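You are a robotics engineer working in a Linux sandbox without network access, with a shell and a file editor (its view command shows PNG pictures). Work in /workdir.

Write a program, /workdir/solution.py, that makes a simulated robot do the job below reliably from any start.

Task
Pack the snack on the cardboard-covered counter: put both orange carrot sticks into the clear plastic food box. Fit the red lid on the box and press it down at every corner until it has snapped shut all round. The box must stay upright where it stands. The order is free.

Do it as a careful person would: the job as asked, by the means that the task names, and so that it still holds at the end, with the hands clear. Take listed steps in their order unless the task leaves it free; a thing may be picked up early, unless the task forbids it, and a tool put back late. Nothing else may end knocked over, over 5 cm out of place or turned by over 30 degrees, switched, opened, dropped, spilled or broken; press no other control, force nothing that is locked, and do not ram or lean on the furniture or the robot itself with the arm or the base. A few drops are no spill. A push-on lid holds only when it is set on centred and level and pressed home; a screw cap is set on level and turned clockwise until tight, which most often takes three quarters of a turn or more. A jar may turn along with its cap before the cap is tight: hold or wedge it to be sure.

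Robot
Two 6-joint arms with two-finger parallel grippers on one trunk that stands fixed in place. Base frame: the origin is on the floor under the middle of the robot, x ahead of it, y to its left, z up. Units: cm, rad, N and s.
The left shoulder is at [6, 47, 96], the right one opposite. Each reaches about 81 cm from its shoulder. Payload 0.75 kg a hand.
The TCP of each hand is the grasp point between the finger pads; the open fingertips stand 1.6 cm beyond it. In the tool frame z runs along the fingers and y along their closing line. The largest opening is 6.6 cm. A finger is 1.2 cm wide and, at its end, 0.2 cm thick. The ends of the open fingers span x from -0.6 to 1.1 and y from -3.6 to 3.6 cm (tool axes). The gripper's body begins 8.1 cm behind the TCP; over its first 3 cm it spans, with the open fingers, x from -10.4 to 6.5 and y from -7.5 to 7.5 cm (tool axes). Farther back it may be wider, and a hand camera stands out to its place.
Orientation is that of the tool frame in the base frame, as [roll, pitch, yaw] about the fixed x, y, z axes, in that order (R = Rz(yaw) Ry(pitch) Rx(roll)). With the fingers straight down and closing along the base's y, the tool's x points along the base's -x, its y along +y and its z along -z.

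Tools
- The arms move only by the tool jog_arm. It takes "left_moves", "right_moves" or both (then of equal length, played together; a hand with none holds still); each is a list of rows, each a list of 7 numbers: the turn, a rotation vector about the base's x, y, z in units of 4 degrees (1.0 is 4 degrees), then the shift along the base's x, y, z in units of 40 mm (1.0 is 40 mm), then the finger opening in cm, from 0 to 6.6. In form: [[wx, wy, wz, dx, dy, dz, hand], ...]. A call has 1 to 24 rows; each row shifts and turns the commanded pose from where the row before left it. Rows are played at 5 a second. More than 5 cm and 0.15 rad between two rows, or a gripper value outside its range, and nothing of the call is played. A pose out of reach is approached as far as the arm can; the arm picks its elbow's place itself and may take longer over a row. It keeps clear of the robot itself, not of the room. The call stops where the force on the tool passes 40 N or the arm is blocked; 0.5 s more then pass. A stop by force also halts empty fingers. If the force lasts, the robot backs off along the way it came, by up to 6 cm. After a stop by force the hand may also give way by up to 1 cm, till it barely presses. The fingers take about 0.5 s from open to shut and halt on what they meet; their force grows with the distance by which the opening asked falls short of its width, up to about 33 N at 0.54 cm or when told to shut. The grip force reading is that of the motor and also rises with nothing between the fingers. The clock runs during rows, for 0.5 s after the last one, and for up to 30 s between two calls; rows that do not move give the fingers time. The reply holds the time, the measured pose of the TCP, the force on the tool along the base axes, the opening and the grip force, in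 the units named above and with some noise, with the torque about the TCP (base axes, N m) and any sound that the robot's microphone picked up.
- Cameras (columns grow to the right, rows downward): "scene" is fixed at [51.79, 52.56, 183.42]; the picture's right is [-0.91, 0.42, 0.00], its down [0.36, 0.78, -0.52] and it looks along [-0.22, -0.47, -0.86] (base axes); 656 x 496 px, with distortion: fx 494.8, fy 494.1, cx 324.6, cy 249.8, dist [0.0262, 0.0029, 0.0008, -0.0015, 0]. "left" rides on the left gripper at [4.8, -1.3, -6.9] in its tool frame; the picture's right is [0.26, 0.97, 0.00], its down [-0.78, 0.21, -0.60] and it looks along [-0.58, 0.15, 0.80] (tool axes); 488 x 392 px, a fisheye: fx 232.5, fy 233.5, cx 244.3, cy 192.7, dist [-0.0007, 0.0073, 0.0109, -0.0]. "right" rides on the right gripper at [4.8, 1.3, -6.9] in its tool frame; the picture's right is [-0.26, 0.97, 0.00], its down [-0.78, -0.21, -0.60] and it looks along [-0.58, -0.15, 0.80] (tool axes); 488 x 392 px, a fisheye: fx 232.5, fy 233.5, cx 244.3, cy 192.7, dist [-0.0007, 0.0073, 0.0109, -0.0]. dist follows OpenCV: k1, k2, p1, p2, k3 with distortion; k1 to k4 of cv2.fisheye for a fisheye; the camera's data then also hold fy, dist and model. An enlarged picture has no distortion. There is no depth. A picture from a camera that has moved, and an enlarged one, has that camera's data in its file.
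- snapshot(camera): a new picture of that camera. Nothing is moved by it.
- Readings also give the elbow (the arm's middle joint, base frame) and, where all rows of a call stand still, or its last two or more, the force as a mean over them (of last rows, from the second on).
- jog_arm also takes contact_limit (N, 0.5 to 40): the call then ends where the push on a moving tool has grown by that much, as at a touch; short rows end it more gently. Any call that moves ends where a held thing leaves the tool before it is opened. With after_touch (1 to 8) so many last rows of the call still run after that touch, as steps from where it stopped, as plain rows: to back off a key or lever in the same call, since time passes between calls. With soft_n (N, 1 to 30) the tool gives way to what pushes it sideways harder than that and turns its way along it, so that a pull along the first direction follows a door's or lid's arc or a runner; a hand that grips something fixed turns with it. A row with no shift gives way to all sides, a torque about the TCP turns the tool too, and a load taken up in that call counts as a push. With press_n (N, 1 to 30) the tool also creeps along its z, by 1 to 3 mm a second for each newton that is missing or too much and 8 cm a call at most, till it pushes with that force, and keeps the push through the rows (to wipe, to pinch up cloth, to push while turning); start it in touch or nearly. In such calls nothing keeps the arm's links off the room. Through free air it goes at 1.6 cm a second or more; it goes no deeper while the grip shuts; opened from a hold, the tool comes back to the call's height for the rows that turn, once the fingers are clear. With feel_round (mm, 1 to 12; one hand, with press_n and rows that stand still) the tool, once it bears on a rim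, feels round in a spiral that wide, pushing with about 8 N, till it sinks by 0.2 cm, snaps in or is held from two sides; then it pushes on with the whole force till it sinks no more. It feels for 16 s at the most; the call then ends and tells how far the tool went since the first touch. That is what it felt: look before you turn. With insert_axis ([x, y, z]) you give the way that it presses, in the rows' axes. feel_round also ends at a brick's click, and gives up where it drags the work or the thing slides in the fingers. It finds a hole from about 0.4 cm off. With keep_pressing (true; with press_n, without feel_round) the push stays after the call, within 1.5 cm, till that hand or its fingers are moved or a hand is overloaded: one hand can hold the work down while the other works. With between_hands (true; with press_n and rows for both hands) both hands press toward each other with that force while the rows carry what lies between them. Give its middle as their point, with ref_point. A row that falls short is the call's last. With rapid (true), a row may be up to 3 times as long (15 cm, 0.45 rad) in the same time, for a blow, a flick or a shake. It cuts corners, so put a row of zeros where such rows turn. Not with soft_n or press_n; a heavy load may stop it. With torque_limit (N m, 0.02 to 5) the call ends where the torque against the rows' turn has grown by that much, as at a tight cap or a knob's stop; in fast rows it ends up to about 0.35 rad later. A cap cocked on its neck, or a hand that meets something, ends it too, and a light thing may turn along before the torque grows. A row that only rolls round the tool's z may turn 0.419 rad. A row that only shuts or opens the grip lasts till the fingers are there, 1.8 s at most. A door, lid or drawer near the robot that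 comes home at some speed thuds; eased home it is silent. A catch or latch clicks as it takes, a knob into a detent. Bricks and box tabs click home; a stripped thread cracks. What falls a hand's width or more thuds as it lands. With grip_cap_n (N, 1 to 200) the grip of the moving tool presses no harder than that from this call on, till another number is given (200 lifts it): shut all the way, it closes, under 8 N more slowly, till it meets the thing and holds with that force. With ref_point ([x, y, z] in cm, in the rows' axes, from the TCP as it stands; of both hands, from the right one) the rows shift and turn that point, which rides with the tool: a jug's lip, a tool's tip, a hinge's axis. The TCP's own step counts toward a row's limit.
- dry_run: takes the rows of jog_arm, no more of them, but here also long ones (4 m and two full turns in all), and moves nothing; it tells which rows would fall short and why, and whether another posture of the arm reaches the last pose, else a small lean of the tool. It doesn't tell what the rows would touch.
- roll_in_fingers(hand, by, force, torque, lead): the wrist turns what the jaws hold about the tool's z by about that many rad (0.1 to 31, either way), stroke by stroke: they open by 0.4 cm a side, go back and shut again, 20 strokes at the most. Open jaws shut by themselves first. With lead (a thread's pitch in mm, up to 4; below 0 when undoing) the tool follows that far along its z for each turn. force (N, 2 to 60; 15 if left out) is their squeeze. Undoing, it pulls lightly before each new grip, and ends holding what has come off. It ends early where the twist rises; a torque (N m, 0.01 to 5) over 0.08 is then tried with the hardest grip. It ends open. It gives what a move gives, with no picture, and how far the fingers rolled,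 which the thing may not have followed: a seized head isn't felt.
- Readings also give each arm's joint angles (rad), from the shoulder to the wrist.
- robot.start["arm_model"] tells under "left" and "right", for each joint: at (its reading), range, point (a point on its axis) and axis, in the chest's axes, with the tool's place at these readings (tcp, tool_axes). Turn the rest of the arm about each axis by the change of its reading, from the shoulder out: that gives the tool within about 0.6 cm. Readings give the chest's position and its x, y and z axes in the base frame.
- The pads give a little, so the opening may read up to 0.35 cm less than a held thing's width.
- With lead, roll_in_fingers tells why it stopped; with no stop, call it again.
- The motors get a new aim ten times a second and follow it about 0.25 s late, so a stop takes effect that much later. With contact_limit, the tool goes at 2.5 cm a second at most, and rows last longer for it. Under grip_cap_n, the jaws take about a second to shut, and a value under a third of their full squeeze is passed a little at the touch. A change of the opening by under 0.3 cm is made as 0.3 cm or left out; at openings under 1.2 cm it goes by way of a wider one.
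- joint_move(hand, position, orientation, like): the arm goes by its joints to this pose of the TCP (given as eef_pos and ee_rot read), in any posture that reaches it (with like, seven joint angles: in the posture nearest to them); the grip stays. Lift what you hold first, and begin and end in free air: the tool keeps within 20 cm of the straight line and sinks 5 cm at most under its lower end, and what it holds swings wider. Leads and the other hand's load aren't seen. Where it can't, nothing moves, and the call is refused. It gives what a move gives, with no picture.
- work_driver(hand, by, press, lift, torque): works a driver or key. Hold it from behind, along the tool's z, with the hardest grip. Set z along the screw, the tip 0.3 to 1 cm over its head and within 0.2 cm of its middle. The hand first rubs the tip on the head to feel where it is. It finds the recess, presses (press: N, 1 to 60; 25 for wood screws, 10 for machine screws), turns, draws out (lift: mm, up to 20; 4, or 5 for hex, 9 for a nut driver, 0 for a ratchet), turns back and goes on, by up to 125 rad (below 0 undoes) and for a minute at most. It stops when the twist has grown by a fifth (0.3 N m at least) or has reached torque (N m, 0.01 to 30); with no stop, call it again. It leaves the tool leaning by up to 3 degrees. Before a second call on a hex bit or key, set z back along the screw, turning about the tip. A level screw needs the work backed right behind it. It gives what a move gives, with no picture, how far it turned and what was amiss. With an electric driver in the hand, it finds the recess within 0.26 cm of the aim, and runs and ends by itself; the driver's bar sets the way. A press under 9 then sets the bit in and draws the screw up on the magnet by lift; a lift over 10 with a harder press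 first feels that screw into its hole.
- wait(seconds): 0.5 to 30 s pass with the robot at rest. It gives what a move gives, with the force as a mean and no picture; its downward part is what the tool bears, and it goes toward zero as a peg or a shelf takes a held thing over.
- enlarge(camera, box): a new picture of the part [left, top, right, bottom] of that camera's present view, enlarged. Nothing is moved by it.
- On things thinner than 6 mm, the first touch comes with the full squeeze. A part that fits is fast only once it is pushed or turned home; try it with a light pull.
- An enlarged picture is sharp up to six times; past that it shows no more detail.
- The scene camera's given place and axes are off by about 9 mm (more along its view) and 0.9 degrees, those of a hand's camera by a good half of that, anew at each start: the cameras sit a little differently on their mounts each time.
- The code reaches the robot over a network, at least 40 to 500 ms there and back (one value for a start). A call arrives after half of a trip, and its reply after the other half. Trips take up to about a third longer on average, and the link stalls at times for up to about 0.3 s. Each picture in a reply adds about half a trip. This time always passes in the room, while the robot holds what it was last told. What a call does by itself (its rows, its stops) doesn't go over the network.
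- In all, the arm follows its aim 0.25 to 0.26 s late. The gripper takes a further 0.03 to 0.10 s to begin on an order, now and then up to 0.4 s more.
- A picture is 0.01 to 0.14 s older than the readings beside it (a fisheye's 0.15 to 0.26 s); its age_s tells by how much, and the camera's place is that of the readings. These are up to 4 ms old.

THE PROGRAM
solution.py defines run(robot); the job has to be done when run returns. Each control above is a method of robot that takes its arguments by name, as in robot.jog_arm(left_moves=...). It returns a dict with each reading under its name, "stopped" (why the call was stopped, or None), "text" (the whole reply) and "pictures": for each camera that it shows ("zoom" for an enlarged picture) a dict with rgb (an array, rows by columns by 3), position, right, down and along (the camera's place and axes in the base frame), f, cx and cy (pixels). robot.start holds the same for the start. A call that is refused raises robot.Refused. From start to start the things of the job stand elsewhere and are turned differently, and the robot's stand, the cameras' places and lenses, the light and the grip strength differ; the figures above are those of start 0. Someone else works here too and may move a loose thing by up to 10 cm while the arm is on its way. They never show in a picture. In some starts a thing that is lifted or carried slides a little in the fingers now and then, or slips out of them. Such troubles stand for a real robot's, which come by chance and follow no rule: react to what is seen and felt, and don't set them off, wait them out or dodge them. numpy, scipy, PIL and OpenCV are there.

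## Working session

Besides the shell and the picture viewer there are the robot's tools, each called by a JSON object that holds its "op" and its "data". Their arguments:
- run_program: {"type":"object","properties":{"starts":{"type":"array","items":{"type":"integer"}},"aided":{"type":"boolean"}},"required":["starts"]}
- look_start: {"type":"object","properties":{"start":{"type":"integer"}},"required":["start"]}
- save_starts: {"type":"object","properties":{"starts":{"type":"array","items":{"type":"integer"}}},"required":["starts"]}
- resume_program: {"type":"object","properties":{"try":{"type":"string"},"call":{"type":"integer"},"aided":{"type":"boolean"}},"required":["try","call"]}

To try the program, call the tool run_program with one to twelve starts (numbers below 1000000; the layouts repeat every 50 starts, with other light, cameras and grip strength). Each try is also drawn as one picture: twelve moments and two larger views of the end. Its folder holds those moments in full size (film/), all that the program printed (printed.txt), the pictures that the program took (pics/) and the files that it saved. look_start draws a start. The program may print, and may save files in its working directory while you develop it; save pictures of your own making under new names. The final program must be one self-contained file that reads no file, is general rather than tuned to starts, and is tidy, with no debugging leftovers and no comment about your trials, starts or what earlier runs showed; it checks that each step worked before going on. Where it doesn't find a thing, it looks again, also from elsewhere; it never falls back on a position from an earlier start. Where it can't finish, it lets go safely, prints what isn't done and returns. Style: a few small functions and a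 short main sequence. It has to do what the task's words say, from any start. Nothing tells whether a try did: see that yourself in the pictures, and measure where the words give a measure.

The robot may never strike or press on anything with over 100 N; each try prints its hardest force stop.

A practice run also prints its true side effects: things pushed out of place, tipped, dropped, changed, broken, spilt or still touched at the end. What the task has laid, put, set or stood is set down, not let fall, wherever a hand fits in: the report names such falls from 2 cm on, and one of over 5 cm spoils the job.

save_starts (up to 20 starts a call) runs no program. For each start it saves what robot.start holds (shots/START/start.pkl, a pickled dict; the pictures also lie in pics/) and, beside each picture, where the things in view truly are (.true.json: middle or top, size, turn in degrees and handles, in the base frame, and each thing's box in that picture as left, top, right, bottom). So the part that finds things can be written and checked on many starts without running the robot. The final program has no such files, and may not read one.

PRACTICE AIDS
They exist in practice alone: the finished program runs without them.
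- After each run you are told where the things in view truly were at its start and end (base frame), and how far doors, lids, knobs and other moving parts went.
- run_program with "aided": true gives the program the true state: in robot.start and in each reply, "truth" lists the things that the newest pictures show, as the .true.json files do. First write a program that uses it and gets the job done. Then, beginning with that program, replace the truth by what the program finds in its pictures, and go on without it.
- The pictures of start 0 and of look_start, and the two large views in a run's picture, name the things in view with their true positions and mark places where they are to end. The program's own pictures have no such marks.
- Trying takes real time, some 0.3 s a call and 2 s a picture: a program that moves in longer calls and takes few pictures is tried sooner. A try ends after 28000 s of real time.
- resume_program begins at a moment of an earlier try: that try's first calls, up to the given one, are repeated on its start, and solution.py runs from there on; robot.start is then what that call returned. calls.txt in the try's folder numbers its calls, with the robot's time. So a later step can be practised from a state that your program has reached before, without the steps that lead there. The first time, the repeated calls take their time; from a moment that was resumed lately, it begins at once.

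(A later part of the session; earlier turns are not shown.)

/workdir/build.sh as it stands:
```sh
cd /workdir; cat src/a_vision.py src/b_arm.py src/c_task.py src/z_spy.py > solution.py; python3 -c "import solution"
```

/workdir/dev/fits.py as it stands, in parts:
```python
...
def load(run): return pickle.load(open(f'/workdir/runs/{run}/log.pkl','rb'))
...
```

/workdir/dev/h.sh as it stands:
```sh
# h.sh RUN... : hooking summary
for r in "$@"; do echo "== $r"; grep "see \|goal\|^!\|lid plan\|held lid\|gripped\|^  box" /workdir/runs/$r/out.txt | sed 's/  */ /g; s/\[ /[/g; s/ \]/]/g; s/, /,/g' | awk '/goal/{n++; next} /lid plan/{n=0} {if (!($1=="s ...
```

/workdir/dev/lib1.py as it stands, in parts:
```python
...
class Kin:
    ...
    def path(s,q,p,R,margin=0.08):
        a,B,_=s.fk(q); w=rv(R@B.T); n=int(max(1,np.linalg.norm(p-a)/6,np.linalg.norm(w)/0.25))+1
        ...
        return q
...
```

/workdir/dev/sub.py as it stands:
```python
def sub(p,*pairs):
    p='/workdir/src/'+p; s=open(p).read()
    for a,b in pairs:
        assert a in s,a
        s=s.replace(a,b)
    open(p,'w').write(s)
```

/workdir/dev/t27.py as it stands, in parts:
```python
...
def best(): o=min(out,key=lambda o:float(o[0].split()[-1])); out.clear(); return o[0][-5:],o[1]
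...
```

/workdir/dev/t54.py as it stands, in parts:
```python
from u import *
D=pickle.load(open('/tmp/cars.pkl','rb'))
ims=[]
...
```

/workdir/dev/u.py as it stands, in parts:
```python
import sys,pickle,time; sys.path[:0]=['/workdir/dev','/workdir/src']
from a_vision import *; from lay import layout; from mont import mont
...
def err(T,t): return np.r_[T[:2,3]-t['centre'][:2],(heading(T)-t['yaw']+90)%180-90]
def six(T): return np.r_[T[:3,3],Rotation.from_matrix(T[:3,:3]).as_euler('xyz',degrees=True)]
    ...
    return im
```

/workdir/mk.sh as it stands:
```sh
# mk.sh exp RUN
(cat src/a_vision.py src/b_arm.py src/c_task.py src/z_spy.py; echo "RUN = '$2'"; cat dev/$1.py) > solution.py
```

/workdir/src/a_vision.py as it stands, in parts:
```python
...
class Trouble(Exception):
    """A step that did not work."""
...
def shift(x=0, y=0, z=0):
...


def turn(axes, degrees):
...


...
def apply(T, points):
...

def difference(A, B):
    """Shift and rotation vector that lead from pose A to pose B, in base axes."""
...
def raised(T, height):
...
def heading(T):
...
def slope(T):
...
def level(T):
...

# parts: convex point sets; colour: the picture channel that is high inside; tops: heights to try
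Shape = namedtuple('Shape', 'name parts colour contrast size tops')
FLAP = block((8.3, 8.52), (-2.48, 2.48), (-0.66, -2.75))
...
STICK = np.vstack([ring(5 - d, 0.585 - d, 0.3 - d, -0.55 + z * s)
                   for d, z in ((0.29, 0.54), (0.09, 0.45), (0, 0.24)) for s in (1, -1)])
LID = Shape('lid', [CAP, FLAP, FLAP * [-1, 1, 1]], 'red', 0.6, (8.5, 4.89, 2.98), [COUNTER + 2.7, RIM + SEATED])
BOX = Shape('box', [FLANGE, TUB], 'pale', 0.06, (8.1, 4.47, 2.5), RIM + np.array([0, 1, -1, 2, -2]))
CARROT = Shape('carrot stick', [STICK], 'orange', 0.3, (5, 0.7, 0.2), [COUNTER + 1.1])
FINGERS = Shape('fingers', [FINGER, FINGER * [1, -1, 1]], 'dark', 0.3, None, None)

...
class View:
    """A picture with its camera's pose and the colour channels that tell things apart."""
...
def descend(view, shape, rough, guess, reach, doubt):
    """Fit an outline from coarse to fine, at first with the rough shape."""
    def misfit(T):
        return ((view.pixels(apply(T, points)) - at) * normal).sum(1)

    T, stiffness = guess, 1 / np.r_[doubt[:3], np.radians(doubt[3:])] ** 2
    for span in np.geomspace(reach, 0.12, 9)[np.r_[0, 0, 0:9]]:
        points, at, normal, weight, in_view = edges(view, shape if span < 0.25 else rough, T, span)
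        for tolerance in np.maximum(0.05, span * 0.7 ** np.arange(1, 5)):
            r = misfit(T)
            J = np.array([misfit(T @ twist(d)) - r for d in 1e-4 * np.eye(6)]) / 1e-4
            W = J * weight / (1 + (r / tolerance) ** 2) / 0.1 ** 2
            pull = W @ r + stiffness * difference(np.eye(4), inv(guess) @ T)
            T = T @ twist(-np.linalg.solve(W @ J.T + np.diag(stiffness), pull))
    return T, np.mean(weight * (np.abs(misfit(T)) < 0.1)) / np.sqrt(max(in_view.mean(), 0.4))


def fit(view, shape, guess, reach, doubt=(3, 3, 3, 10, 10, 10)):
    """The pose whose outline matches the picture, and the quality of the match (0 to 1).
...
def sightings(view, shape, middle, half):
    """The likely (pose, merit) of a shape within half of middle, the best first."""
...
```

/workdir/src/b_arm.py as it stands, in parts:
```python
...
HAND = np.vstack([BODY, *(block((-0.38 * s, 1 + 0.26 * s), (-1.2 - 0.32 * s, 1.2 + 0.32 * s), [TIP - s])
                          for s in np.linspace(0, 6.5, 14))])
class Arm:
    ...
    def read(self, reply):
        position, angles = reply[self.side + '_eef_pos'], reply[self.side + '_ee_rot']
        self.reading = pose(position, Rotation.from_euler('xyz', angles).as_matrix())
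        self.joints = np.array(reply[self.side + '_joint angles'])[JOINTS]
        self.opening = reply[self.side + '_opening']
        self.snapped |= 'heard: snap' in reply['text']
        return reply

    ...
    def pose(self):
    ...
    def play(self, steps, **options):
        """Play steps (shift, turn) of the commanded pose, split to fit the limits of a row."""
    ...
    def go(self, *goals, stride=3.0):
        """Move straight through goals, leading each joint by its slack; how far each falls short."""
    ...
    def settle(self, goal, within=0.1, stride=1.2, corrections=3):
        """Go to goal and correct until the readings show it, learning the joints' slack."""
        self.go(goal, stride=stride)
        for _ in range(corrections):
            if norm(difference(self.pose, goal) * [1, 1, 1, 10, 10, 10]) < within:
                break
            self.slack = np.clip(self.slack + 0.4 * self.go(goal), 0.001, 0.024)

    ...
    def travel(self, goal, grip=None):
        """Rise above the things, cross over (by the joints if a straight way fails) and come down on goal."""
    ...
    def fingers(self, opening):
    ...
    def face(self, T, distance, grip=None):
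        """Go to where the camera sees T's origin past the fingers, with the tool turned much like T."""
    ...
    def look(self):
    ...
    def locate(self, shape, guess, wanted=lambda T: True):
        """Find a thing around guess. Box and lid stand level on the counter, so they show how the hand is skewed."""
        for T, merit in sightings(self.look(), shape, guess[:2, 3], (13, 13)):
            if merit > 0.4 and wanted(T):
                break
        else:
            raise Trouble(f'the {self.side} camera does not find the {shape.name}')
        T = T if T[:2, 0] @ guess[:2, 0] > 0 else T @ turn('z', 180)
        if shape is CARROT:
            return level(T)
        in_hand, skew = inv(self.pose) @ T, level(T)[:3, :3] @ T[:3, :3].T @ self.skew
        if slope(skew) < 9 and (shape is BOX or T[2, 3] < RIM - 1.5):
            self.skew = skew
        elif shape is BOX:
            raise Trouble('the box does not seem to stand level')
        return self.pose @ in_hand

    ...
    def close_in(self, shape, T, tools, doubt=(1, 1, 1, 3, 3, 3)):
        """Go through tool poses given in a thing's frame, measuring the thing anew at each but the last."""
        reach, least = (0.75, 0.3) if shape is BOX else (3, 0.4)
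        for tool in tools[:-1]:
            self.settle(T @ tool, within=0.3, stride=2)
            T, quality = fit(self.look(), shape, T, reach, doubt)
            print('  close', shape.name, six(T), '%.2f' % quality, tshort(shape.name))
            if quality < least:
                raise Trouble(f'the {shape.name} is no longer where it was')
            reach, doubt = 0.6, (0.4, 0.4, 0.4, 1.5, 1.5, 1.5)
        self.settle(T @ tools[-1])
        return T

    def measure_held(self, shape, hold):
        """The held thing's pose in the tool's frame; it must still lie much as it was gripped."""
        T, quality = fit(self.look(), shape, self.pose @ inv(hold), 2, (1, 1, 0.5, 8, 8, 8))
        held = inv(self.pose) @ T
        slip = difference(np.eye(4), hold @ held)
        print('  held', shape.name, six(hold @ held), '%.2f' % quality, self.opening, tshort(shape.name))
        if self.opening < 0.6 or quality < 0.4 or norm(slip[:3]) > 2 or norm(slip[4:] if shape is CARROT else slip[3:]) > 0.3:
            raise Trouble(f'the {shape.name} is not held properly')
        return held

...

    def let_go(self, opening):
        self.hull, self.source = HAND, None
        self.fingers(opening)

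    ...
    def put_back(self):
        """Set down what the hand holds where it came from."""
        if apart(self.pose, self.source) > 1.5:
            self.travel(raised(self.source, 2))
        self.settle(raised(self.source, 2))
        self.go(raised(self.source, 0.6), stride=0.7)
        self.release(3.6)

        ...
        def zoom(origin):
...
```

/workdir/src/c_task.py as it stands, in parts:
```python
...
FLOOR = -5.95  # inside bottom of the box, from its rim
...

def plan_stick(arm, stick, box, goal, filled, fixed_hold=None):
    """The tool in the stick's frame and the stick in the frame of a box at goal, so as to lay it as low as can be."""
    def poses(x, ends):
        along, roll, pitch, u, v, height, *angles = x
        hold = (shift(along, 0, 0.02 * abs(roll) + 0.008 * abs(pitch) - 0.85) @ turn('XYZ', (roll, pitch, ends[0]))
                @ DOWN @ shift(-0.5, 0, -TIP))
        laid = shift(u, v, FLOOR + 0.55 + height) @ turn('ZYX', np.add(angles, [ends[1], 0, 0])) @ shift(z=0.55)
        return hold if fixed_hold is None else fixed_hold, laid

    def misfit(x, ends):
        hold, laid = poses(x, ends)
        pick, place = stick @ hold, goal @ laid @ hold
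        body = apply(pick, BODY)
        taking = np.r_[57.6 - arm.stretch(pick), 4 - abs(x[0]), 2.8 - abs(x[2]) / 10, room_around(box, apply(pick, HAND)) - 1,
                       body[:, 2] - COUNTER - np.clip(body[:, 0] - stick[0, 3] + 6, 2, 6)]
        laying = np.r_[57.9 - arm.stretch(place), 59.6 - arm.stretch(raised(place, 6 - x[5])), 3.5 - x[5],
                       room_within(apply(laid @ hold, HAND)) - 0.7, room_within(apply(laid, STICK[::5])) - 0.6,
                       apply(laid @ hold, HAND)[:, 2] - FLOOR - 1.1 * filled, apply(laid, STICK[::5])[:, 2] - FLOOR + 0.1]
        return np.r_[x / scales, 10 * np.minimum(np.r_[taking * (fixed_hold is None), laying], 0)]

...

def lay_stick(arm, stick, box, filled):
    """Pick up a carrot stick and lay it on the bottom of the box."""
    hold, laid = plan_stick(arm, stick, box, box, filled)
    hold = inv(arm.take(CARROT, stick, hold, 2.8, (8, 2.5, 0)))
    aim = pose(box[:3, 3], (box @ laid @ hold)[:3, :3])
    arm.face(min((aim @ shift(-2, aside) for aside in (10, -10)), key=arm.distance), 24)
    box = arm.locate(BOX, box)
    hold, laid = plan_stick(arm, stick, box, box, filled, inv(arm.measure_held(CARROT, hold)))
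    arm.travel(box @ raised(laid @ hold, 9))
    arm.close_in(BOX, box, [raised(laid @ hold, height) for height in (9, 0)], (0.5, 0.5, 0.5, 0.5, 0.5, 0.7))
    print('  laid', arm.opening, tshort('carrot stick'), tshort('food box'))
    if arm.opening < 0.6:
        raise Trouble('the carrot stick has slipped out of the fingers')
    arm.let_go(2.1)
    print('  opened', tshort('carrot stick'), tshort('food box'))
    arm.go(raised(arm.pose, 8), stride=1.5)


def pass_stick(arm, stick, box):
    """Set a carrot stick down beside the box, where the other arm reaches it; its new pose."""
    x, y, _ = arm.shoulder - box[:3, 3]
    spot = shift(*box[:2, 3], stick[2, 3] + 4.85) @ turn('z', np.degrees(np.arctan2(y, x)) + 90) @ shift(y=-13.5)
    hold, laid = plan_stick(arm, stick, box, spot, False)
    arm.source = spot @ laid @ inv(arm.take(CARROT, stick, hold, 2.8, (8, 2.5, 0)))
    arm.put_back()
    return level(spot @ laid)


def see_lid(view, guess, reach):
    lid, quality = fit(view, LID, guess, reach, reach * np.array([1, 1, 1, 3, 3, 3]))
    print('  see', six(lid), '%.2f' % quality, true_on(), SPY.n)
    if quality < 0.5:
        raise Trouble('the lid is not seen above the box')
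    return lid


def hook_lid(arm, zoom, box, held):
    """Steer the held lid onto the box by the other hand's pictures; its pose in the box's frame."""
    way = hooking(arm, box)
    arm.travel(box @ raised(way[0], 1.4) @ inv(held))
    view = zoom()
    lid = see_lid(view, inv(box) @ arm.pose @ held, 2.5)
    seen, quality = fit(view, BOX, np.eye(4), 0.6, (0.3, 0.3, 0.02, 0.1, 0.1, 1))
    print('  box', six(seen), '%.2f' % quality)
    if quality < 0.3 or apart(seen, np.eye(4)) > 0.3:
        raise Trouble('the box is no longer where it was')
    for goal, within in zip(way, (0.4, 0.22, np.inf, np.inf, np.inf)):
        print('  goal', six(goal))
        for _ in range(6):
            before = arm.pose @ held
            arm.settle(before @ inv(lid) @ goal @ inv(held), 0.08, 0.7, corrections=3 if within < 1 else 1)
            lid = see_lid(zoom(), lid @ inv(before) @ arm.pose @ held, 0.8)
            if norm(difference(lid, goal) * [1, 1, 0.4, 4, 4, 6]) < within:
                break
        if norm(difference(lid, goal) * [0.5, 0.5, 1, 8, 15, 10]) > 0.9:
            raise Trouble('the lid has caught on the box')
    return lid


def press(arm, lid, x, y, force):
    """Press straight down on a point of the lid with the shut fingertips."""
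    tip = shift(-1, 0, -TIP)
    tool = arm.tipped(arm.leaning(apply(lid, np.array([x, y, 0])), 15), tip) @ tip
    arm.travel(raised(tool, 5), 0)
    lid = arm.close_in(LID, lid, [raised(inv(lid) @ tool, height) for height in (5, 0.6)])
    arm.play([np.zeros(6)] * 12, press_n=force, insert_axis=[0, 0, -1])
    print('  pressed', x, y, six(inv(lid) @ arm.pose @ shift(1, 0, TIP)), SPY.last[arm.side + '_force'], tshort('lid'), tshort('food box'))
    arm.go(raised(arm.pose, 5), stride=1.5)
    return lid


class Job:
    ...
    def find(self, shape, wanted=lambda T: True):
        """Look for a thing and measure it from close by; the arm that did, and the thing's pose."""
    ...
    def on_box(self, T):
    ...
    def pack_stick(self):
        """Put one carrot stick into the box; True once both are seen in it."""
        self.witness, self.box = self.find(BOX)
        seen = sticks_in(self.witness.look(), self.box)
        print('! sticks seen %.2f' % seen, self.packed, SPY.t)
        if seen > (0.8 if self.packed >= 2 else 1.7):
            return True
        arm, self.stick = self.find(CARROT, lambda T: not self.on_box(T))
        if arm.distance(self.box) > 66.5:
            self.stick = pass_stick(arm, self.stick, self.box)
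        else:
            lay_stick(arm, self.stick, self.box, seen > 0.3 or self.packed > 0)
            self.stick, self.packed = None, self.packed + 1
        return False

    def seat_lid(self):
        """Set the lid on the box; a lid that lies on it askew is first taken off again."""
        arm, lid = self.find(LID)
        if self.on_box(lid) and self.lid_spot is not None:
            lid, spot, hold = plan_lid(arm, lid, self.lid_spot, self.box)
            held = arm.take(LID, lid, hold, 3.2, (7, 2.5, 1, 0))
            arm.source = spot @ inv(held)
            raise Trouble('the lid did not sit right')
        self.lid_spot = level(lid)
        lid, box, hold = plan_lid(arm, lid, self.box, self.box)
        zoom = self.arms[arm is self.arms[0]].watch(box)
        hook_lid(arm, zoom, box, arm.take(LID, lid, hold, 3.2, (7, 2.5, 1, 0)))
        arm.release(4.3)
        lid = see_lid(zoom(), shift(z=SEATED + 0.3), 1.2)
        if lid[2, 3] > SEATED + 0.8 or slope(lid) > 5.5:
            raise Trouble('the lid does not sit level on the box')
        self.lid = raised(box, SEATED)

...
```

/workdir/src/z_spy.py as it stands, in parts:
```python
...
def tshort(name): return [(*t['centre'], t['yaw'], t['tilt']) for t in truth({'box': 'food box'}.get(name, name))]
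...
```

View /workdir/v/a.png

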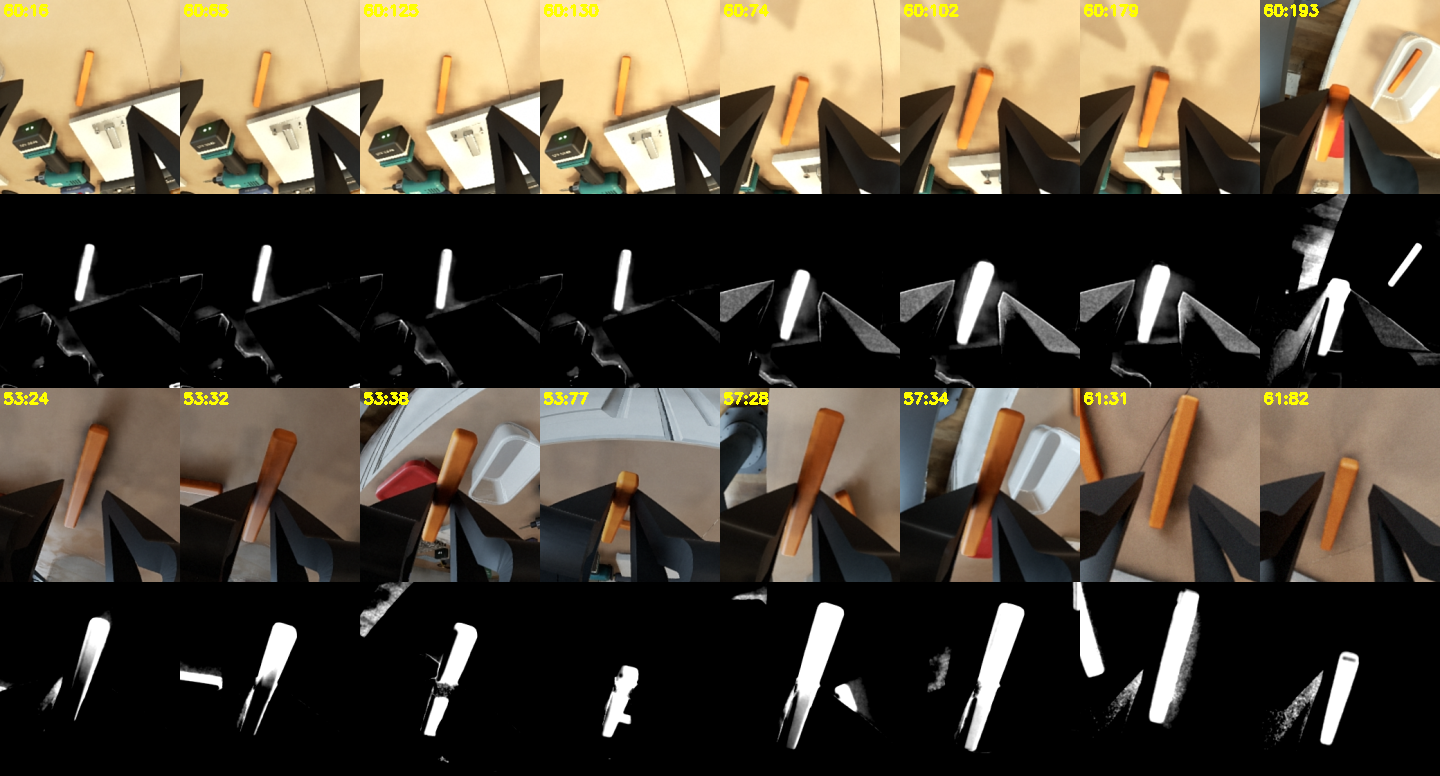

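```bash
cd /workdir; cp src/a_vision.py /tmp/a_vision_025.py; cat > /tmp/e.py <<'E'
import sys; sys.path.insert(0,'/workdir/dev')
from sub import sub
sub('a_vision.py',
("# parts: convex point sets; colour: the picture channel that is high inside; tops: heights to try\nShape = namedtuple('Shape', 'name parts colour contrast size tops')",
 "# parts: convex point sets; colour: the picture channel that is high inside; blur: how far off\n# its edge may be seen; size: half length, half width and corner radius; tops: heights to try\nShape = namedtuple('Shape', 'name parts colour contrast blur size tops')"),
("'red', 0.6, (8.5","'red', 0.6, 0.1, (8.5"),
("'pale', 0.06, (8.1","'pale', 0.06, 0.1, (8.1"),
("'orange', 0.3, (5","'orange', 0.3, 0.35, (5"),
("'dark', 0.3, None","'dark', 0.3, 0.1, None"),
("np.geomspace(reach, 0.12, 9)","np.geomspace(reach, 1.2 * shape.blur, 9)"),
("np.maximum(0.05, span * 0.7 ** np.arange(1, 5))","np.maximum(shape.blur / 2, span * 0.7 ** np.arange(1, 5))"),
("/ 0.1 ** 2\n","/ shape.blur ** 2\n"),
("(np.abs(misfit(T)) < 0.1)","(np.abs(misfit(T)) < shape.blur)"),
)
E
python3 /tmp/e.py; cd dev; cat > t55.py <<'E'
from u import *
import a_vision; a_vision.print=lambda *a:0
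cv2.setNumThreads(1)
D=pickle.load(open('/tmp/cars.pkl','rb'))
def V(d): v=View(d['pic']); v.pose=d['pose'].copy(); return v
def near(d,T): return min(d['truth'],key=lambda t:norm(T[:2,3]-t['centre'][:2]))
def rep(R):
    R=np.array([r[1:] for r in R]); print('  n',len(R),'mean',R.mean(0),'sd',R.std(0),'min',R.min(0),'max',R.max(0))
if sys.argv[1]=='loc':
    R=[]
    for d in D:
        if d['reach']==1.2 and d['run']>'012':
            t=near(d,d['guess'])
            if t['centre'][2]>92.2 or norm(d['guess'][:2,3]-t['centre'][:2])>6: continue
            S=sightings(V(d),CARROT,t['centre'][:2],(13,13)); g=[(T,m) for T,m in S if norm(T[:2,3]-t['centre'][:2])<3 and abs(err(T,t)[2])<15]
            b=max([m for T,m in S if norm(T[:2,3]-near(d,T)['centre'][:2])>=3]+[0])
            if not g: print('none',d['run'],d['n']); continue
            T,m=g[0]; R.append((d['run']+':%d'%d['n'],*err(T,t),T[2,3]-92.6,slope(T),m,b))
    rep(R); print([(r[0][4:],round(r[-2],2)) for r in sorted(R,key=lambda r:r[-2])[:8]]); print([(r[0][4:],round(r[-1],2)) for r in sorted(R,key=lambda r:-r[-1])[:8]])
else:
  for doubt in ((1,1,1,3,3,3),(1,1,.5,2,2,3),(1,1,.3,1,1,3)):
    R=[]
    for d in D:
        if d['reach'] in(3,1.5) and d['run']>'012':
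            t=near(d,d['guess'])
            if t['centre'][2]>92.2: continue
            g=level(d['guess']); v=V(d)
            if abs(g[2,3]-92.6)>1.3: g=shift(*t['centre'][:2],92.6)@turn('z',heading(g))
            T,q=fit(v,CARROT,g,3,doubt); R.append((d['run']+':%d'%d['n'],*err(T,t),T[2,3]-92.6,slope(T),q))
    print(doubt); rep(R); print([(r[0][4:],round(r[-1],2)) for r in sorted(R,key=lambda r:r[-1])[:6]])
E
(python3 t55.py loc > /tmp/loc.txt &) ; time python3 t55.py close; sleep 45; cat /tmp/loc.txt
```

```text
(1, 1, 1, 3, 3, 3)
  n 99 mean [-0.05  0.   -0.45 -0.32  0.44  0.77] sd [0.34 0.36 1.88 0.36 0.37 0.19] min [-1.75 -1.   -8.15 -1.9   0.    0.  ] max [0.46 1.58 5.47 0.53 2.54 1.02]
[('start10:137', np.float64(0.0)), ('start10:100', np.float64(0.16)), ('start22:183', np.float64(0.42)), ('start53:20', np.float64(0.49)), ('start22:233', np.float64(0.49)), ('start4:17', np.float64(0.49))]
(1, 1, 0.5, 2, 2, 3)
  n 99 mean [-0.05 -0.01 -0.46 -0.38  0.26  0.77] sd [0.37 0.36 1.87 0.34 0.21 0.18] min [-1.74 -1.01 -8.16 -1.26  0.    0.  ] max [0.57 1.43 5.47 0.56 0.94 1.02]
[('start10:137', np.float64(0.0)), ('start10:100', np.float64(0.25)), ('start22:183', np.float64(0.44)), ('start22:127', np.float64(0.46)), ('start22:233', np.float64(0.48)), ('start22:75', np.float64(0.49))]
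(1, 1, 0.3, 1, 1, 3)
  n 99 mean [-0.05 -0.02 -0.45 -0.43  0.08  0.77] sd [0.38 0.37 1.89 0.38 0.07 0.19] min [-1.74 -1.01 -8.17 -1.25  0.    0.  ] max [0.57 1.43 5.47 0.64 0.33 1.02]
[('start10:137', np.float64(0.0)), ('start10:100', np.float64(0.24)), ('start22:183', np.float64(0.45)), ('start22:127', np.float64(0.45)), ('start4:17', np.float64(0.47)), ('start22:233', np.float64(0.48))]
real	0m41.989s
user	0m36.024s
sys	0m0.591s
```

```bash
sleep 100; cat /tmp/loc.txt | sed 's/np.float64//g'; cd /workdir/dev; python3 - <<'E'
from u import *
D=pickle.load(open('/tmp/cars.pkl','rb'))
for d in D:
    if d['run'].endswith('start10') and d['n'] in (137,100) : print(d['run'],d['n'],six(d['guess']),d['q'],[t['centre'] for t in d['truth']])
E
```

```text
none 016_start10 90
none 016_start10 93
none 016_start10 162
  n 108 mean [-0.11 -0.09 -0.61 -0.42  1.5   0.77  0.18] sd [0.51 0.44 1.66 0.48 1.28 0.16 0.06] min [-2.65 -1.1  -6.95 -1.22  0.12  0.39  0.06] max [0.95 1.   2.72 1.81 7.62 1.   0.43]
[('start4:59', (0.39)), ('start4:59', (0.44)), ('start4:13', (0.46)), ('start4:13', (0.5)), ('start22:336', (0.5)), ('start22:70', (0.52)), ('start60:164', (0.52)), ('start22:68', (0.53))]
[('start4:13', (0.43)), ('start4:13', (0.41)), ('start52:134', (0.37)), ('start2:66', (0.29)), ('start52:51', (0.29)), ('start2:66', (0.29)), ('start2:100', (0.29)), ('start60:19', (0.27))]
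016_start10 100 [27.36 17.44 89.23  0.    0.   46.54] 0.6262626262626263 [[39.9, -3.0, 92.8], [32.7, 19.2, 92.0]]
016_start10 137 [24.7  18.03 88.31  0.    0.   47.47] 0.0 [[39.9, -3.0, 92.8], [32.7, 19.2, 92.0]]
```

```bash
cd /workdir/dev; python3 - <<'E'
from fits import *
L=[e for e in load('026_start64') if e[0]=='call']
for i,e in enumerate(L):
    if 'press_n' in e[2]:
        s='left' if 'left_moves' in e[2] else 'right'
        for j in (i-1,i,i+1): r=L[j][3]; print(j,r['t'],np.array(r[s+'_eef_pos']),np.array(r[s+'_force']),[l for l in r['text'].split('\n') if 'heard' in l or 'press' in l or 'push' in l])
        if i>170: break
E
```

```text
166 334.0 [ 35.99   0.95 100.96] [-9.7 17.6 -6.9] []
167 337.4 [36.05  0.65 99.8 ] [  6.2 -10.5  17.5] ['heard: snap']
168 339.4 [ 36.06   0.79 103.38] [-12.4  17.8  -8. ] []
177 352.2 [ 40.53   5.11 100.9 ] [-6.7  7.5  0.6] []
178 355.6 [40.71  4.88 99.75] [ 6.4 -7.  16.7] []
179 357.5 [ 40.58   4.93 103.28] [-12.7  15.4  -8.9] []
```

```bash
cd /workdir/dev; cat > t56.py <<'E'
from u import *
cv2.setNumThreads(1)
D=[d for d in pickle.load(open('/tmp/cars.pkl','rb')) if d['reach']==2 and d['run']>'012']
def V(d): v=View(d['pic']); v.pose=d['pose'].copy(); return v
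# the nominal hold: that of the first look after the grip, carried over to the second
last=None; E=[]
for d in D:
    t=max(d['truth'],key=lambda t:t['centre'][2])
    if t['centre'][2]<94.5: continue
    if t['centre'][2]<98: last=inv(d['pose'])@d['guess']; E.append((d,d['guess']))
    elif last is not None: E.append((d,d['pose']@last))
for doubt in ((1,1,.5,8,8,8),(1.5,.2,.3,3,6,3),(1.5,.2,.2,3,4,3)):
    R=[]
    for d,g in E:
        T,q=fit(V(d),CARROT,g,2,doubt); R.append((d['run'][4:]+':%d'%d['n'],*six(inv(g)@T),q))
    A=np.array([r[1:] for r in R]); print(doubt,len(A),'\n mean',A.mean(0),'sd',A.std(0),'\n min',A.min(0),'max',A.max(0)); print([(r[0],'%.2f'%r[-1]) for r in sorted(R,key=lambda r:r[-1])[:6]])
E
python3 t56.py; cd ..; cat runs/0[12]*/out.txt | grep "gripped" | awk '{print $2}' | sort -n | uniq -c | awk '{printf "%s:%s ",$2,$1}'; echo; cat runs/026*/out.txt runs/01[6-9]*/out.txt | grep "stick plan" | sed 's/[][]/ /g' | awk '$3<12{printf "%.1f\n",$9}' | sort -n | uniq -c | awk '{printf "%s:%s ",$2,$1}'
```

```text
(1, 1, 0.5, 8, 8, 8) 159 
 mean [ 0.04 -0.03  0.04 -0.09 -0.09  0.29  0.87] sd [0.24 0.15 0.17 1.81 2.47 2.55 0.1 ] 
 min [-0.65 -0.27 -0.64 -6.53 -7.31 -1.92  0.45] max [ 1.7   1.44  0.48  6.43 16.44 30.6   1.  ]
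[('start2:81', '0.45'), ('start10:34', '0.63'), ('start2:116', '0.63'), ('start10:34', '0.64'), ('start60:32', '0.67'), ('start22:94', '0.68')]
(1.5, 0.2, 0.3, 3, 6, 3) 159 
 mean [ 0.06 -0.03  0.04 -0.09 -0.17  0.1   0.86] sd [0.27 0.08 0.1  0.37 1.8  0.73 0.11] 
 min [-0.61 -0.29 -0.32 -1.47 -7.46 -1.54  0.25] max [2.41 0.16 0.35 1.03 9.06 4.43 1.  ]
[('start13:163', '0.25'), ('start2:81', '0.48'), ('start10:34', '0.64'), ('start60:32', '0.64'), ('start10:34', '0.65'), ('start22:94', '0.68')]
(1.5, 0.2, 0.2, 3, 4, 3) 159 
 mean [ 0.05 -0.04  0.02 -0.09 -0.21  0.09  0.86] sd [0.27 0.09 0.06 0.36 1.15 0.73 0.11] 
 min [-0.57 -0.28 -0.15 -1.42 -5.87 -1.56  0.26] max [2.45 0.17 0.23 1.   3.06 4.46 1.  ]
[('start13:163', '0.26'), ('start2:81', '0.47'), ('start61:233', '0.53'), ('start10:34', '0.61'), ('start60:32', '0.64'), ('start10:34', '0.66')]
0.0:8 [:44 [-0.:1 [-0.01:8 [-0.02:1 [-0.03:3 [-0.04:5 [-0.05:2 [-0.06:1 [-0.07:7 [-0.09:4 [-0.1:3 [-0.11:3 [-0.12:2 [-0.13:3 [-0.14:1 [-0.15:2 [-0.17:1 [-0.18:2 [-0.2:1 [-0.21:1 [-0.24:1 [-0.25:2 [-0.32:1 [0.13:1 1.06:4 1.07:4 1.08:19 1.09:25 1.1:26 1.11:3 1.12:5 1.9:2 1.92:16 1.93:18 1.94:20 1.95:5 1.96:4 1.97:1 
-0.0:3 0.0:77 0.1:31 0.2:9 0.3:7 0.4:78 0.5:48 0.6:36 0.7:35 0.8:14 0.9:6 1.0:7 1.1:7 1.2:6 1.4:1 1.5:1 
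```

```bash
cd /workdir/dev; cat > t57.py <<'E'
from fits import *
import glob
free=[];low=[]
for r in sorted(glob.glob('/workdir/runs/02[56]*')):
    L=[e for e in load(r.split('/')[-1]) if e[0]=='call']
    for i,(_,name,k,rep) in enumerate(L):
        if name=='jog_arm' and 'press_n' not in k:
            s='left' if 'left_moves' in k else 'right'; z=rep[s+'_eef_pos'][2]; F=rep[s+'_force']
            (free if z>103 else low).append((F[2],r[-7:],i,z))
for A in (free,low):
    f=np.array([a[0] for a in A]); print(len(f),np.percentile(f,[0,1,10,50,90,97,99,99.9,100]))
print([(a[1][5:],a[2],round(a[0]),round(a[3],1)) for a in low if a[0]>13 and a[1]!='start61'])
E
python3 t57.py
```

```text
784 [-17.7  -16.   -13.87  -7.8    9.4   11.15  12.02  12.91  13.3 ]
1283 [-12.7  -11.3   -9.     0.6    8.6   19.12  24.82  27.85  29.4 ]
[('52', 38, 15, 93.8), ('52', 80, 14, 93.6), ('52', 83, 15, 93.6), ('52', 84, 16, 93.7), ('52', 121, 14, 93.3), ('52', 166, 18, 94.7), ('52', 169, 20, 94.7), ('52', 170, 14, 94.6), ('53', 117, 15, 93.7), ('53', 164, 16, 93.7), ('53', 165, 17, 93.7), ('53', 186, 18, 95.2), ('53', 187, 19, 95.2), ('54', 43, 16, 93.9), ('54', 65, 18, 93.6), ('54', 66, 15, 93.6), ('54', 68, 16, 93.5), ('54', 69, 15, 93.4), ('54', 89, 18, 94.7), ('54', 210, 16, 99.4), ('56', 22, 17, 93.2), ('56', 25, 18, 93.2), ('56', 65, 16, 93.1), ('56', 66, 19, 93.1), ('56', 67, 20, 93.1), ('56', 68, 19, 93.1), ('56', 116, 20, 94.6), ('56', 222, 26, 99.9), ('57', 79, 16, 93.7), ('57', 81, 20, 93.7), ('57', 82, 27, 93.7), ('57', 113, 20, 93.1), ('57', 114, 20, 93.1), ('57', 115, 17, 93.1), ('57', 136, 18, 94.4), ('62', 42, 18, 93.5), ('62', 82, 20, 95.1), ('62', 83, 25, 95.1), ('62', 84, 18, 95.1), ('62', 85, 25, 95.1), ('63', 64, 16, 93.5), ('63', 66, 13, 93.4), ('63', 82, 22, 93.8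), ('63', 83, 19, 93.8), ('63', 85, 13, 93.8), ('63', 111, 16, 93.2), ('63', 146, 17, 93.3), ('63', 149, 21, 93.3), ('63', 150, 20, 93.3), ('63', 167, 15, 94.6), ('63', 170, 28, 94.5), ('64', 70, 14, 93.1), ('64', 93, 23, 94.8)]
```

```bash
cd /workdir; cat runs/02[56]*/out.txt | grep "held lid" | sed 's/  */ /g' | cut -c1-62 | grep -v "\-3[0-9]\.\|\-45" | head -16;  cat > /tmp/e.py <<'E'
import sys; sys.path.insert(0,'/workdir/dev')
from sub import sub
s=open('/workdir/src/b_arm.py').read()
a=s.index("    def measure_held"); b=s.index("    def let_go")
s=s[:a]+'''    def approach(self, shape, T, hold, gaps):
        """Bring the opened fingers to a thing along their own direction."""
        self.travel(T @ hold @ shift(z=-gaps[0]), 3.2)
        self.close_in(shape, T, [hold @ shift(z=-gap) for gap in gaps], (1, 1, 0.5, 2, 2, 3) if shape is CARROT else (1, 1, 1, 3, 3, 3))

    def press(self, force):
        """Sink straight down until the hand, or what it holds, bears with that force."""
        self.play([np.zeros(6)] * 12, press_n=force, insert_axis=[0, 0, -1])

    def take(self, shape, hold):
        """Grip the thing between the fingers and lift it."""
        self.hull, self.source = np.vstack([HAND, apply(inv(hold), np.vstack(shape.parts))]), self.pose
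        self.fingers(0)
        print('  gripped', self.opening, self.pose[2, 3], tshort(shape.name))
        self.go(raised(self.pose, 4), stride=1.5)
        self.check_grip(shape)

    def check_grip(self, shape):
        if abs(self.opening - (1.93 if shape is LID else 1.12)) > 0.25:
            raise Trouble(f'the {shape.name} is not held properly')

'''+s[b:]
open('/workdir/src/b_arm.py','w').write(s)
sub('b_arm.py',
("        self.opening = reply[self.side + '_opening']\n","        self.opening = reply[self.side + '_opening']\n        self.resting = reply[self.side + '_force'][2] > 14  # more than the joints' friction explains\n"),
("            if norm(difference(self.pose, goal) * [1, 1, 1, 10, 10, 10]) < within:","            if self.resting or norm(difference(self.pose, goal) * [1, 1, 1, 10, 10, 10]) < within:"),
("if slope(skew) < 9 and","if slope(skew) < 15 and"),
("if merit > 0.4 and wanted(T)","if merit > 0.35 and wanted(T)"),
("reach, doubt = 0.6, (0.4, 0.4, 0.4, 1.5, 1.5, 1.5)","reach, doubt = 0.6, np.multiply(doubt, 0.45)"),
("""            self.travel(raised(self.source, 2))
        self.settle(raised(self.source, 2))
        self.go(raised(self.source, 0.6), stride=0.7)
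""","""            self.travel(raised(self.source, 1.5))
        self.settle(raised(self.source, 1.5))
        self.press(2)
"""),
)
s=open('/workdir/src/c_task.py').read()
a=s.index("def lay_stick"); b=s.index("def pass_stick")
s=s[:a]+'''def take_stick(arm, stick, hold):
    """Grip a carrot stick with the fingertips on the counter, which tells its height best."""
    arm.approach(CARROT, stick, raised(hold, 1), (7, 1.8, 0))
    arm.press(2)
    arm.take(CARROT, hold)


def lay_stick(arm, stick, box, floor):
    """Pick up a carrot stick and lay it in the box, at the height of floor."""
    hold, laid = plan_stick(arm, stick, box, box, floor)
    take_stick(arm, stick, hold)
    aim = pose(box[:3, 3], (box @ laid @ hold)[:3, :3])
    arm.face(min((aim @ shift(-2, aside) for aside in (10, -10)), key=arm.distance), 24)
    box = arm.locate(BOX, box)
    held, quality = fit(arm.look(), CARROT, arm.pose @ inv(hold), 2, (1.5, 0.2, 0.3, 3, 6, 3))
    print('  held', six(hold @ inv(arm.pose) @ held), '%.2f' % quality, arm.opening, tshort('carrot stick'))
    if quality < 0.35:
        raise Trouble('the carrot stick is not seen in the fingers')
    hold, laid = plan_stick(arm, stick, box, box, floor, inv(held) @ arm.pose)
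    arm.travel(box @ raised(laid @ hold, 9))
    arm.close_in(BOX, box, [raised(laid @ hold, height) for height in (9, 0)], (0.5, 0.5, 0.5, 0.5, 0.5, 0.7))
    print('  laid', arm.opening, arm.resting, tshort('carrot stick'), tshort('food box'))
    arm.check_grip(CARROT)
    arm.let_go(2.1)
    print('  opened', tshort('carrot stick'), tshort('food box'))
    arm.go(raised(arm.pose, 8), stride=1.5)


'''+s[b:]
open('/workdir/src/c_task.py','w').write(s)
sub('c_task.py',
("goal, filled, fixed_hold=None):\n    \"\"\"The tool in the stick's frame and the stick in the frame of a box at goal, so as to lay it as low as can be.\"\"\"",
 "goal, floor, fixed_hold=None):\n    \"\"\"The tool in the stick's frame, and the stick in the frame of a box at goal, as near to floor as can be.\"\"\""),
("0.02 * abs(roll) + 0.008 * abs(pitch) - 0.85","0.028 * abs(roll) + 0.009 * abs(pitch) - 1.1"),
("shift(u, v, FLOOR + 0.55 + height)","shift(u, v, floor + 0.55 + height)"),
("apply(laid @ hold, HAND)[:, 2] - FLOOR - 1.1 * filled, apply(laid, STICK[::5])[:, 2] - FLOOR + 0.1]","apply(laid, np.vstack([apply(hold, HAND), STICK[::5]]))[:, 2] - floor + 0.1]"),
("""    hold, laid = plan_stick(arm, stick, box, spot, False)
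    arm.source = spot @ laid @ inv(arm.take(CARROT, stick, hold, 2.8, (8, 2.5, 0)))
""","""    hold, laid = plan_stick(arm, stick, box, spot, FLOOR)
    take_stick(arm, stick, hold)
    arm.source = spot @ laid @ hold
"""),
("    arm.play([np.zeros(6)] * 12, press_n=force, insert_axis=[0, 0, -1])\n","    arm.press(force)\n"),
("""        if seen > (0.8 if self.packed >= 2 else 1.7):
            return True
        arm, self.stick = self.find(CARROT, lambda T: not self.on_box(T))
""","""        if seen > (0.7 if self.packed >= 2 else 1.7):  # one may lie on the other
            return True
        try:
            arm, self.stick = self.find(CARROT, lambda T: not self.on_box(T))
        except Trouble:
            if seen > 1.15:
                return True
            raise
"""),
("lay_stick(arm, self.stick, self.box, seen > 0.3 or self.packed > 0)","lay_stick(arm, self.stick, self.box, FLOOR + (1.1 if seen > 0.3 else 0.2))"),
("""            held = arm.take(LID, lid, hold, 3.2, (7, 2.5, 1, 0))
            arm.source = spot @ inv(held)
""","""            take_lid(arm, lid, hold)
            arm.source = spot @ hold
"""),
("        hook_lid(arm, zoom, box, arm.take(LID, lid, hold, 3.2, (7, 2.5, 1, 0)))\n","        take_lid(arm, lid, hold)\n        hook_lid(arm, zoom, box, inv(hold))\n"),
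("def see_lid(","def take_lid(arm, lid, hold):\n    arm.approach(LID, lid, hold, (7, 2.5, 1, 0))\n    arm.take(LID, hold)\n\n\ndef see_lid("),
("    view = zoom()\n    lid = see_lid","    arm.check_grip(LID)\n    view = zoom()\n    lid = see_lid"),
)
E
python3 /tmp/e.py; sh build.sh; python3 dev/fake.py 0 | tail -5;  sh dev/h.sh 026_start53 | grep -v "gripped\|sticks\|car" | cut -c1-120
```

```text
 held lid [ 0.01 0.09 0.06 -1.36 0.06 0.06] 0.68 1.92 [(41.2, 
 held lid [0.21 0.04 0.09 0.03 0.44 0.2 ] 0.68 1.93 [(36.0, -2
 held lid [-0.08 0.06 0.05 -2.27 0.4 0.51] 0.70 1.93 [(31.0, -
 held lid [-0.08 0.16 -0.03 -2.34 0.32 -0.05] 0.67 1.92 [(36.1
 held lid [ 0.19 0.2 -0.07 -2.86 0.49 1.52] 0.71 1.95 [(36.0, 
 held lid [ 0.14 0.18 -0.04 -2.65 0.24 0.96] 0.71 1.93 [(36.1,
 held lid [-0.03 0.07 0.02 -2.25 0.28 0.4 ] 0.77 1.94 [(30.9, 
 held lid [-0.14 -0.1 0.32 -0.48 1.95 1.08] 0.67 1.92 [(36.0, 
 held lid [ 0.12 0.08 0.08 -1.71 0.09 -0.32] 0.75 1.93 [(36.0,
 held lid [ 0.05 0.21 0. -1.74 -0.2 -0.49] 0.72 1.94 [(41.3, -
 held lid [-0.11 0.23 0.23 0.95 -0.37 0.26] 0.77 1.94 [(45.9, 
 held lid [ 0.11 0.11 0.13 -1.54 -0.08 -0.25] 0.74 1.94 [(40.7
 held lid [-0.36 0.22 -0.06 -0.98 -0.46 -0.61] 0.70 1.93 [(36.
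 held lid [-0.05 0.03 -0.01 -3.08 -0.13 -0.73] 0.70 1.95 [(31.
 held lid [ 0.01 0.15 0.14 -2.09 -0.59 -0.45] 0.77 1.94 [(41.0
 held lid [ 0.07 0.14 0.02 -1.77 0.32 -0.09] 0.67 1.94 [(30.9,
! sticks seen 0.00 0 6.700000000000003
! sticks seen 1.00 1 44.50000000000006
! sticks seen 2.00 2 75.70000000000036
! end 181 176.0999999999991
 4.437504291534424
== 026_start53
 ! the left arm was stopped: stopped in row 1 (left hand): the force on the tool passed its limit at 40 N (the readings 
  lid plan 0 0 180 [180,180] True
  held lid [0.05 0.21 0. -1.74 -0.2 -0.49] 0.72 1.94 [(41.3,-22.2,97.2,-91.0,2)]
0  see [0.58 -0.1 6.07 -9.01 0.52 -0.48] 0.90 true [0.36 -0.01 5.9] -1 tilt 9 226
  box [-0.01 0.03 -0. 0.02 -0.04 -0.01] 0.75
3  see [-0.1 0.88 2.99 -9.94 4.87 0.05] 0.95 true [0.07 0.94 3.] -1 tilt 11 239
4  see [-0.72 0.87 2.02 -9.89 0.02 0.47] 0.95 true [-0.07 0.92 2.1] 0 tilt 10 242
5  see [-0.67 -0.36 1.81 -8.85 -0.73 0.04] 0.93 true [-0. 0.36 1.8] 2 tilt 9 245
5  see [-0.8 -0.55 1.46 -6.08 -3.04 -0.27] 0.98 true [-0.06 0.28 1.5] 2 tilt 7 248
 ! the lid does not sit level on the box 248 442.7
  lid plan 0 0 180 [180,180] True
  held lid [-0.11 0.23 0.23 0.95 -0.37 0.26] 0.77 1.94 [(45.9,-1.2,101.5,-55.0,7)]
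 ! the lid did not sit right 274 481.1
  lid plan 0 0 180 [180,180] True
  held lid [0.11 0.11 0.13 -1.54 -0.08 -0.25] 0.74 1.94 [(40.7,-20.7,97.6,-89.0,1)]
0  see [0.36 0.4 5.8 -9.73 1.14 -0.66] 0.96 true [0.12 0.52 5.9] -1 tilt 10 317
  box [-0.01 0.01 -0. 0. -0.06 -0.01] 0.81
3  see [0.08 0.94 3.1 -10.05 5.21 -0.3] 0.94 true [0.07 0.8 3.2] -1 tilt 11 332
4  see [-0.7 0.86 1.89 -9.98 -0.31 0.55] 0.94 true [0.02 0.72 1.8] 0 tilt 11 335
5  see [-0.55 -0.48 1.56 -9.71 -0.39 0.17] 0.94 true [0.03 0.22 1.7] -1 tilt 10 338
5  see [-0.65 -0.79 0.87 0.06 -0.12 0.61] 0.95 true [-0. 0. 0.9] 0 tilt 0 341
 ! end 405 659.3grep: warning: stray \ before -
```

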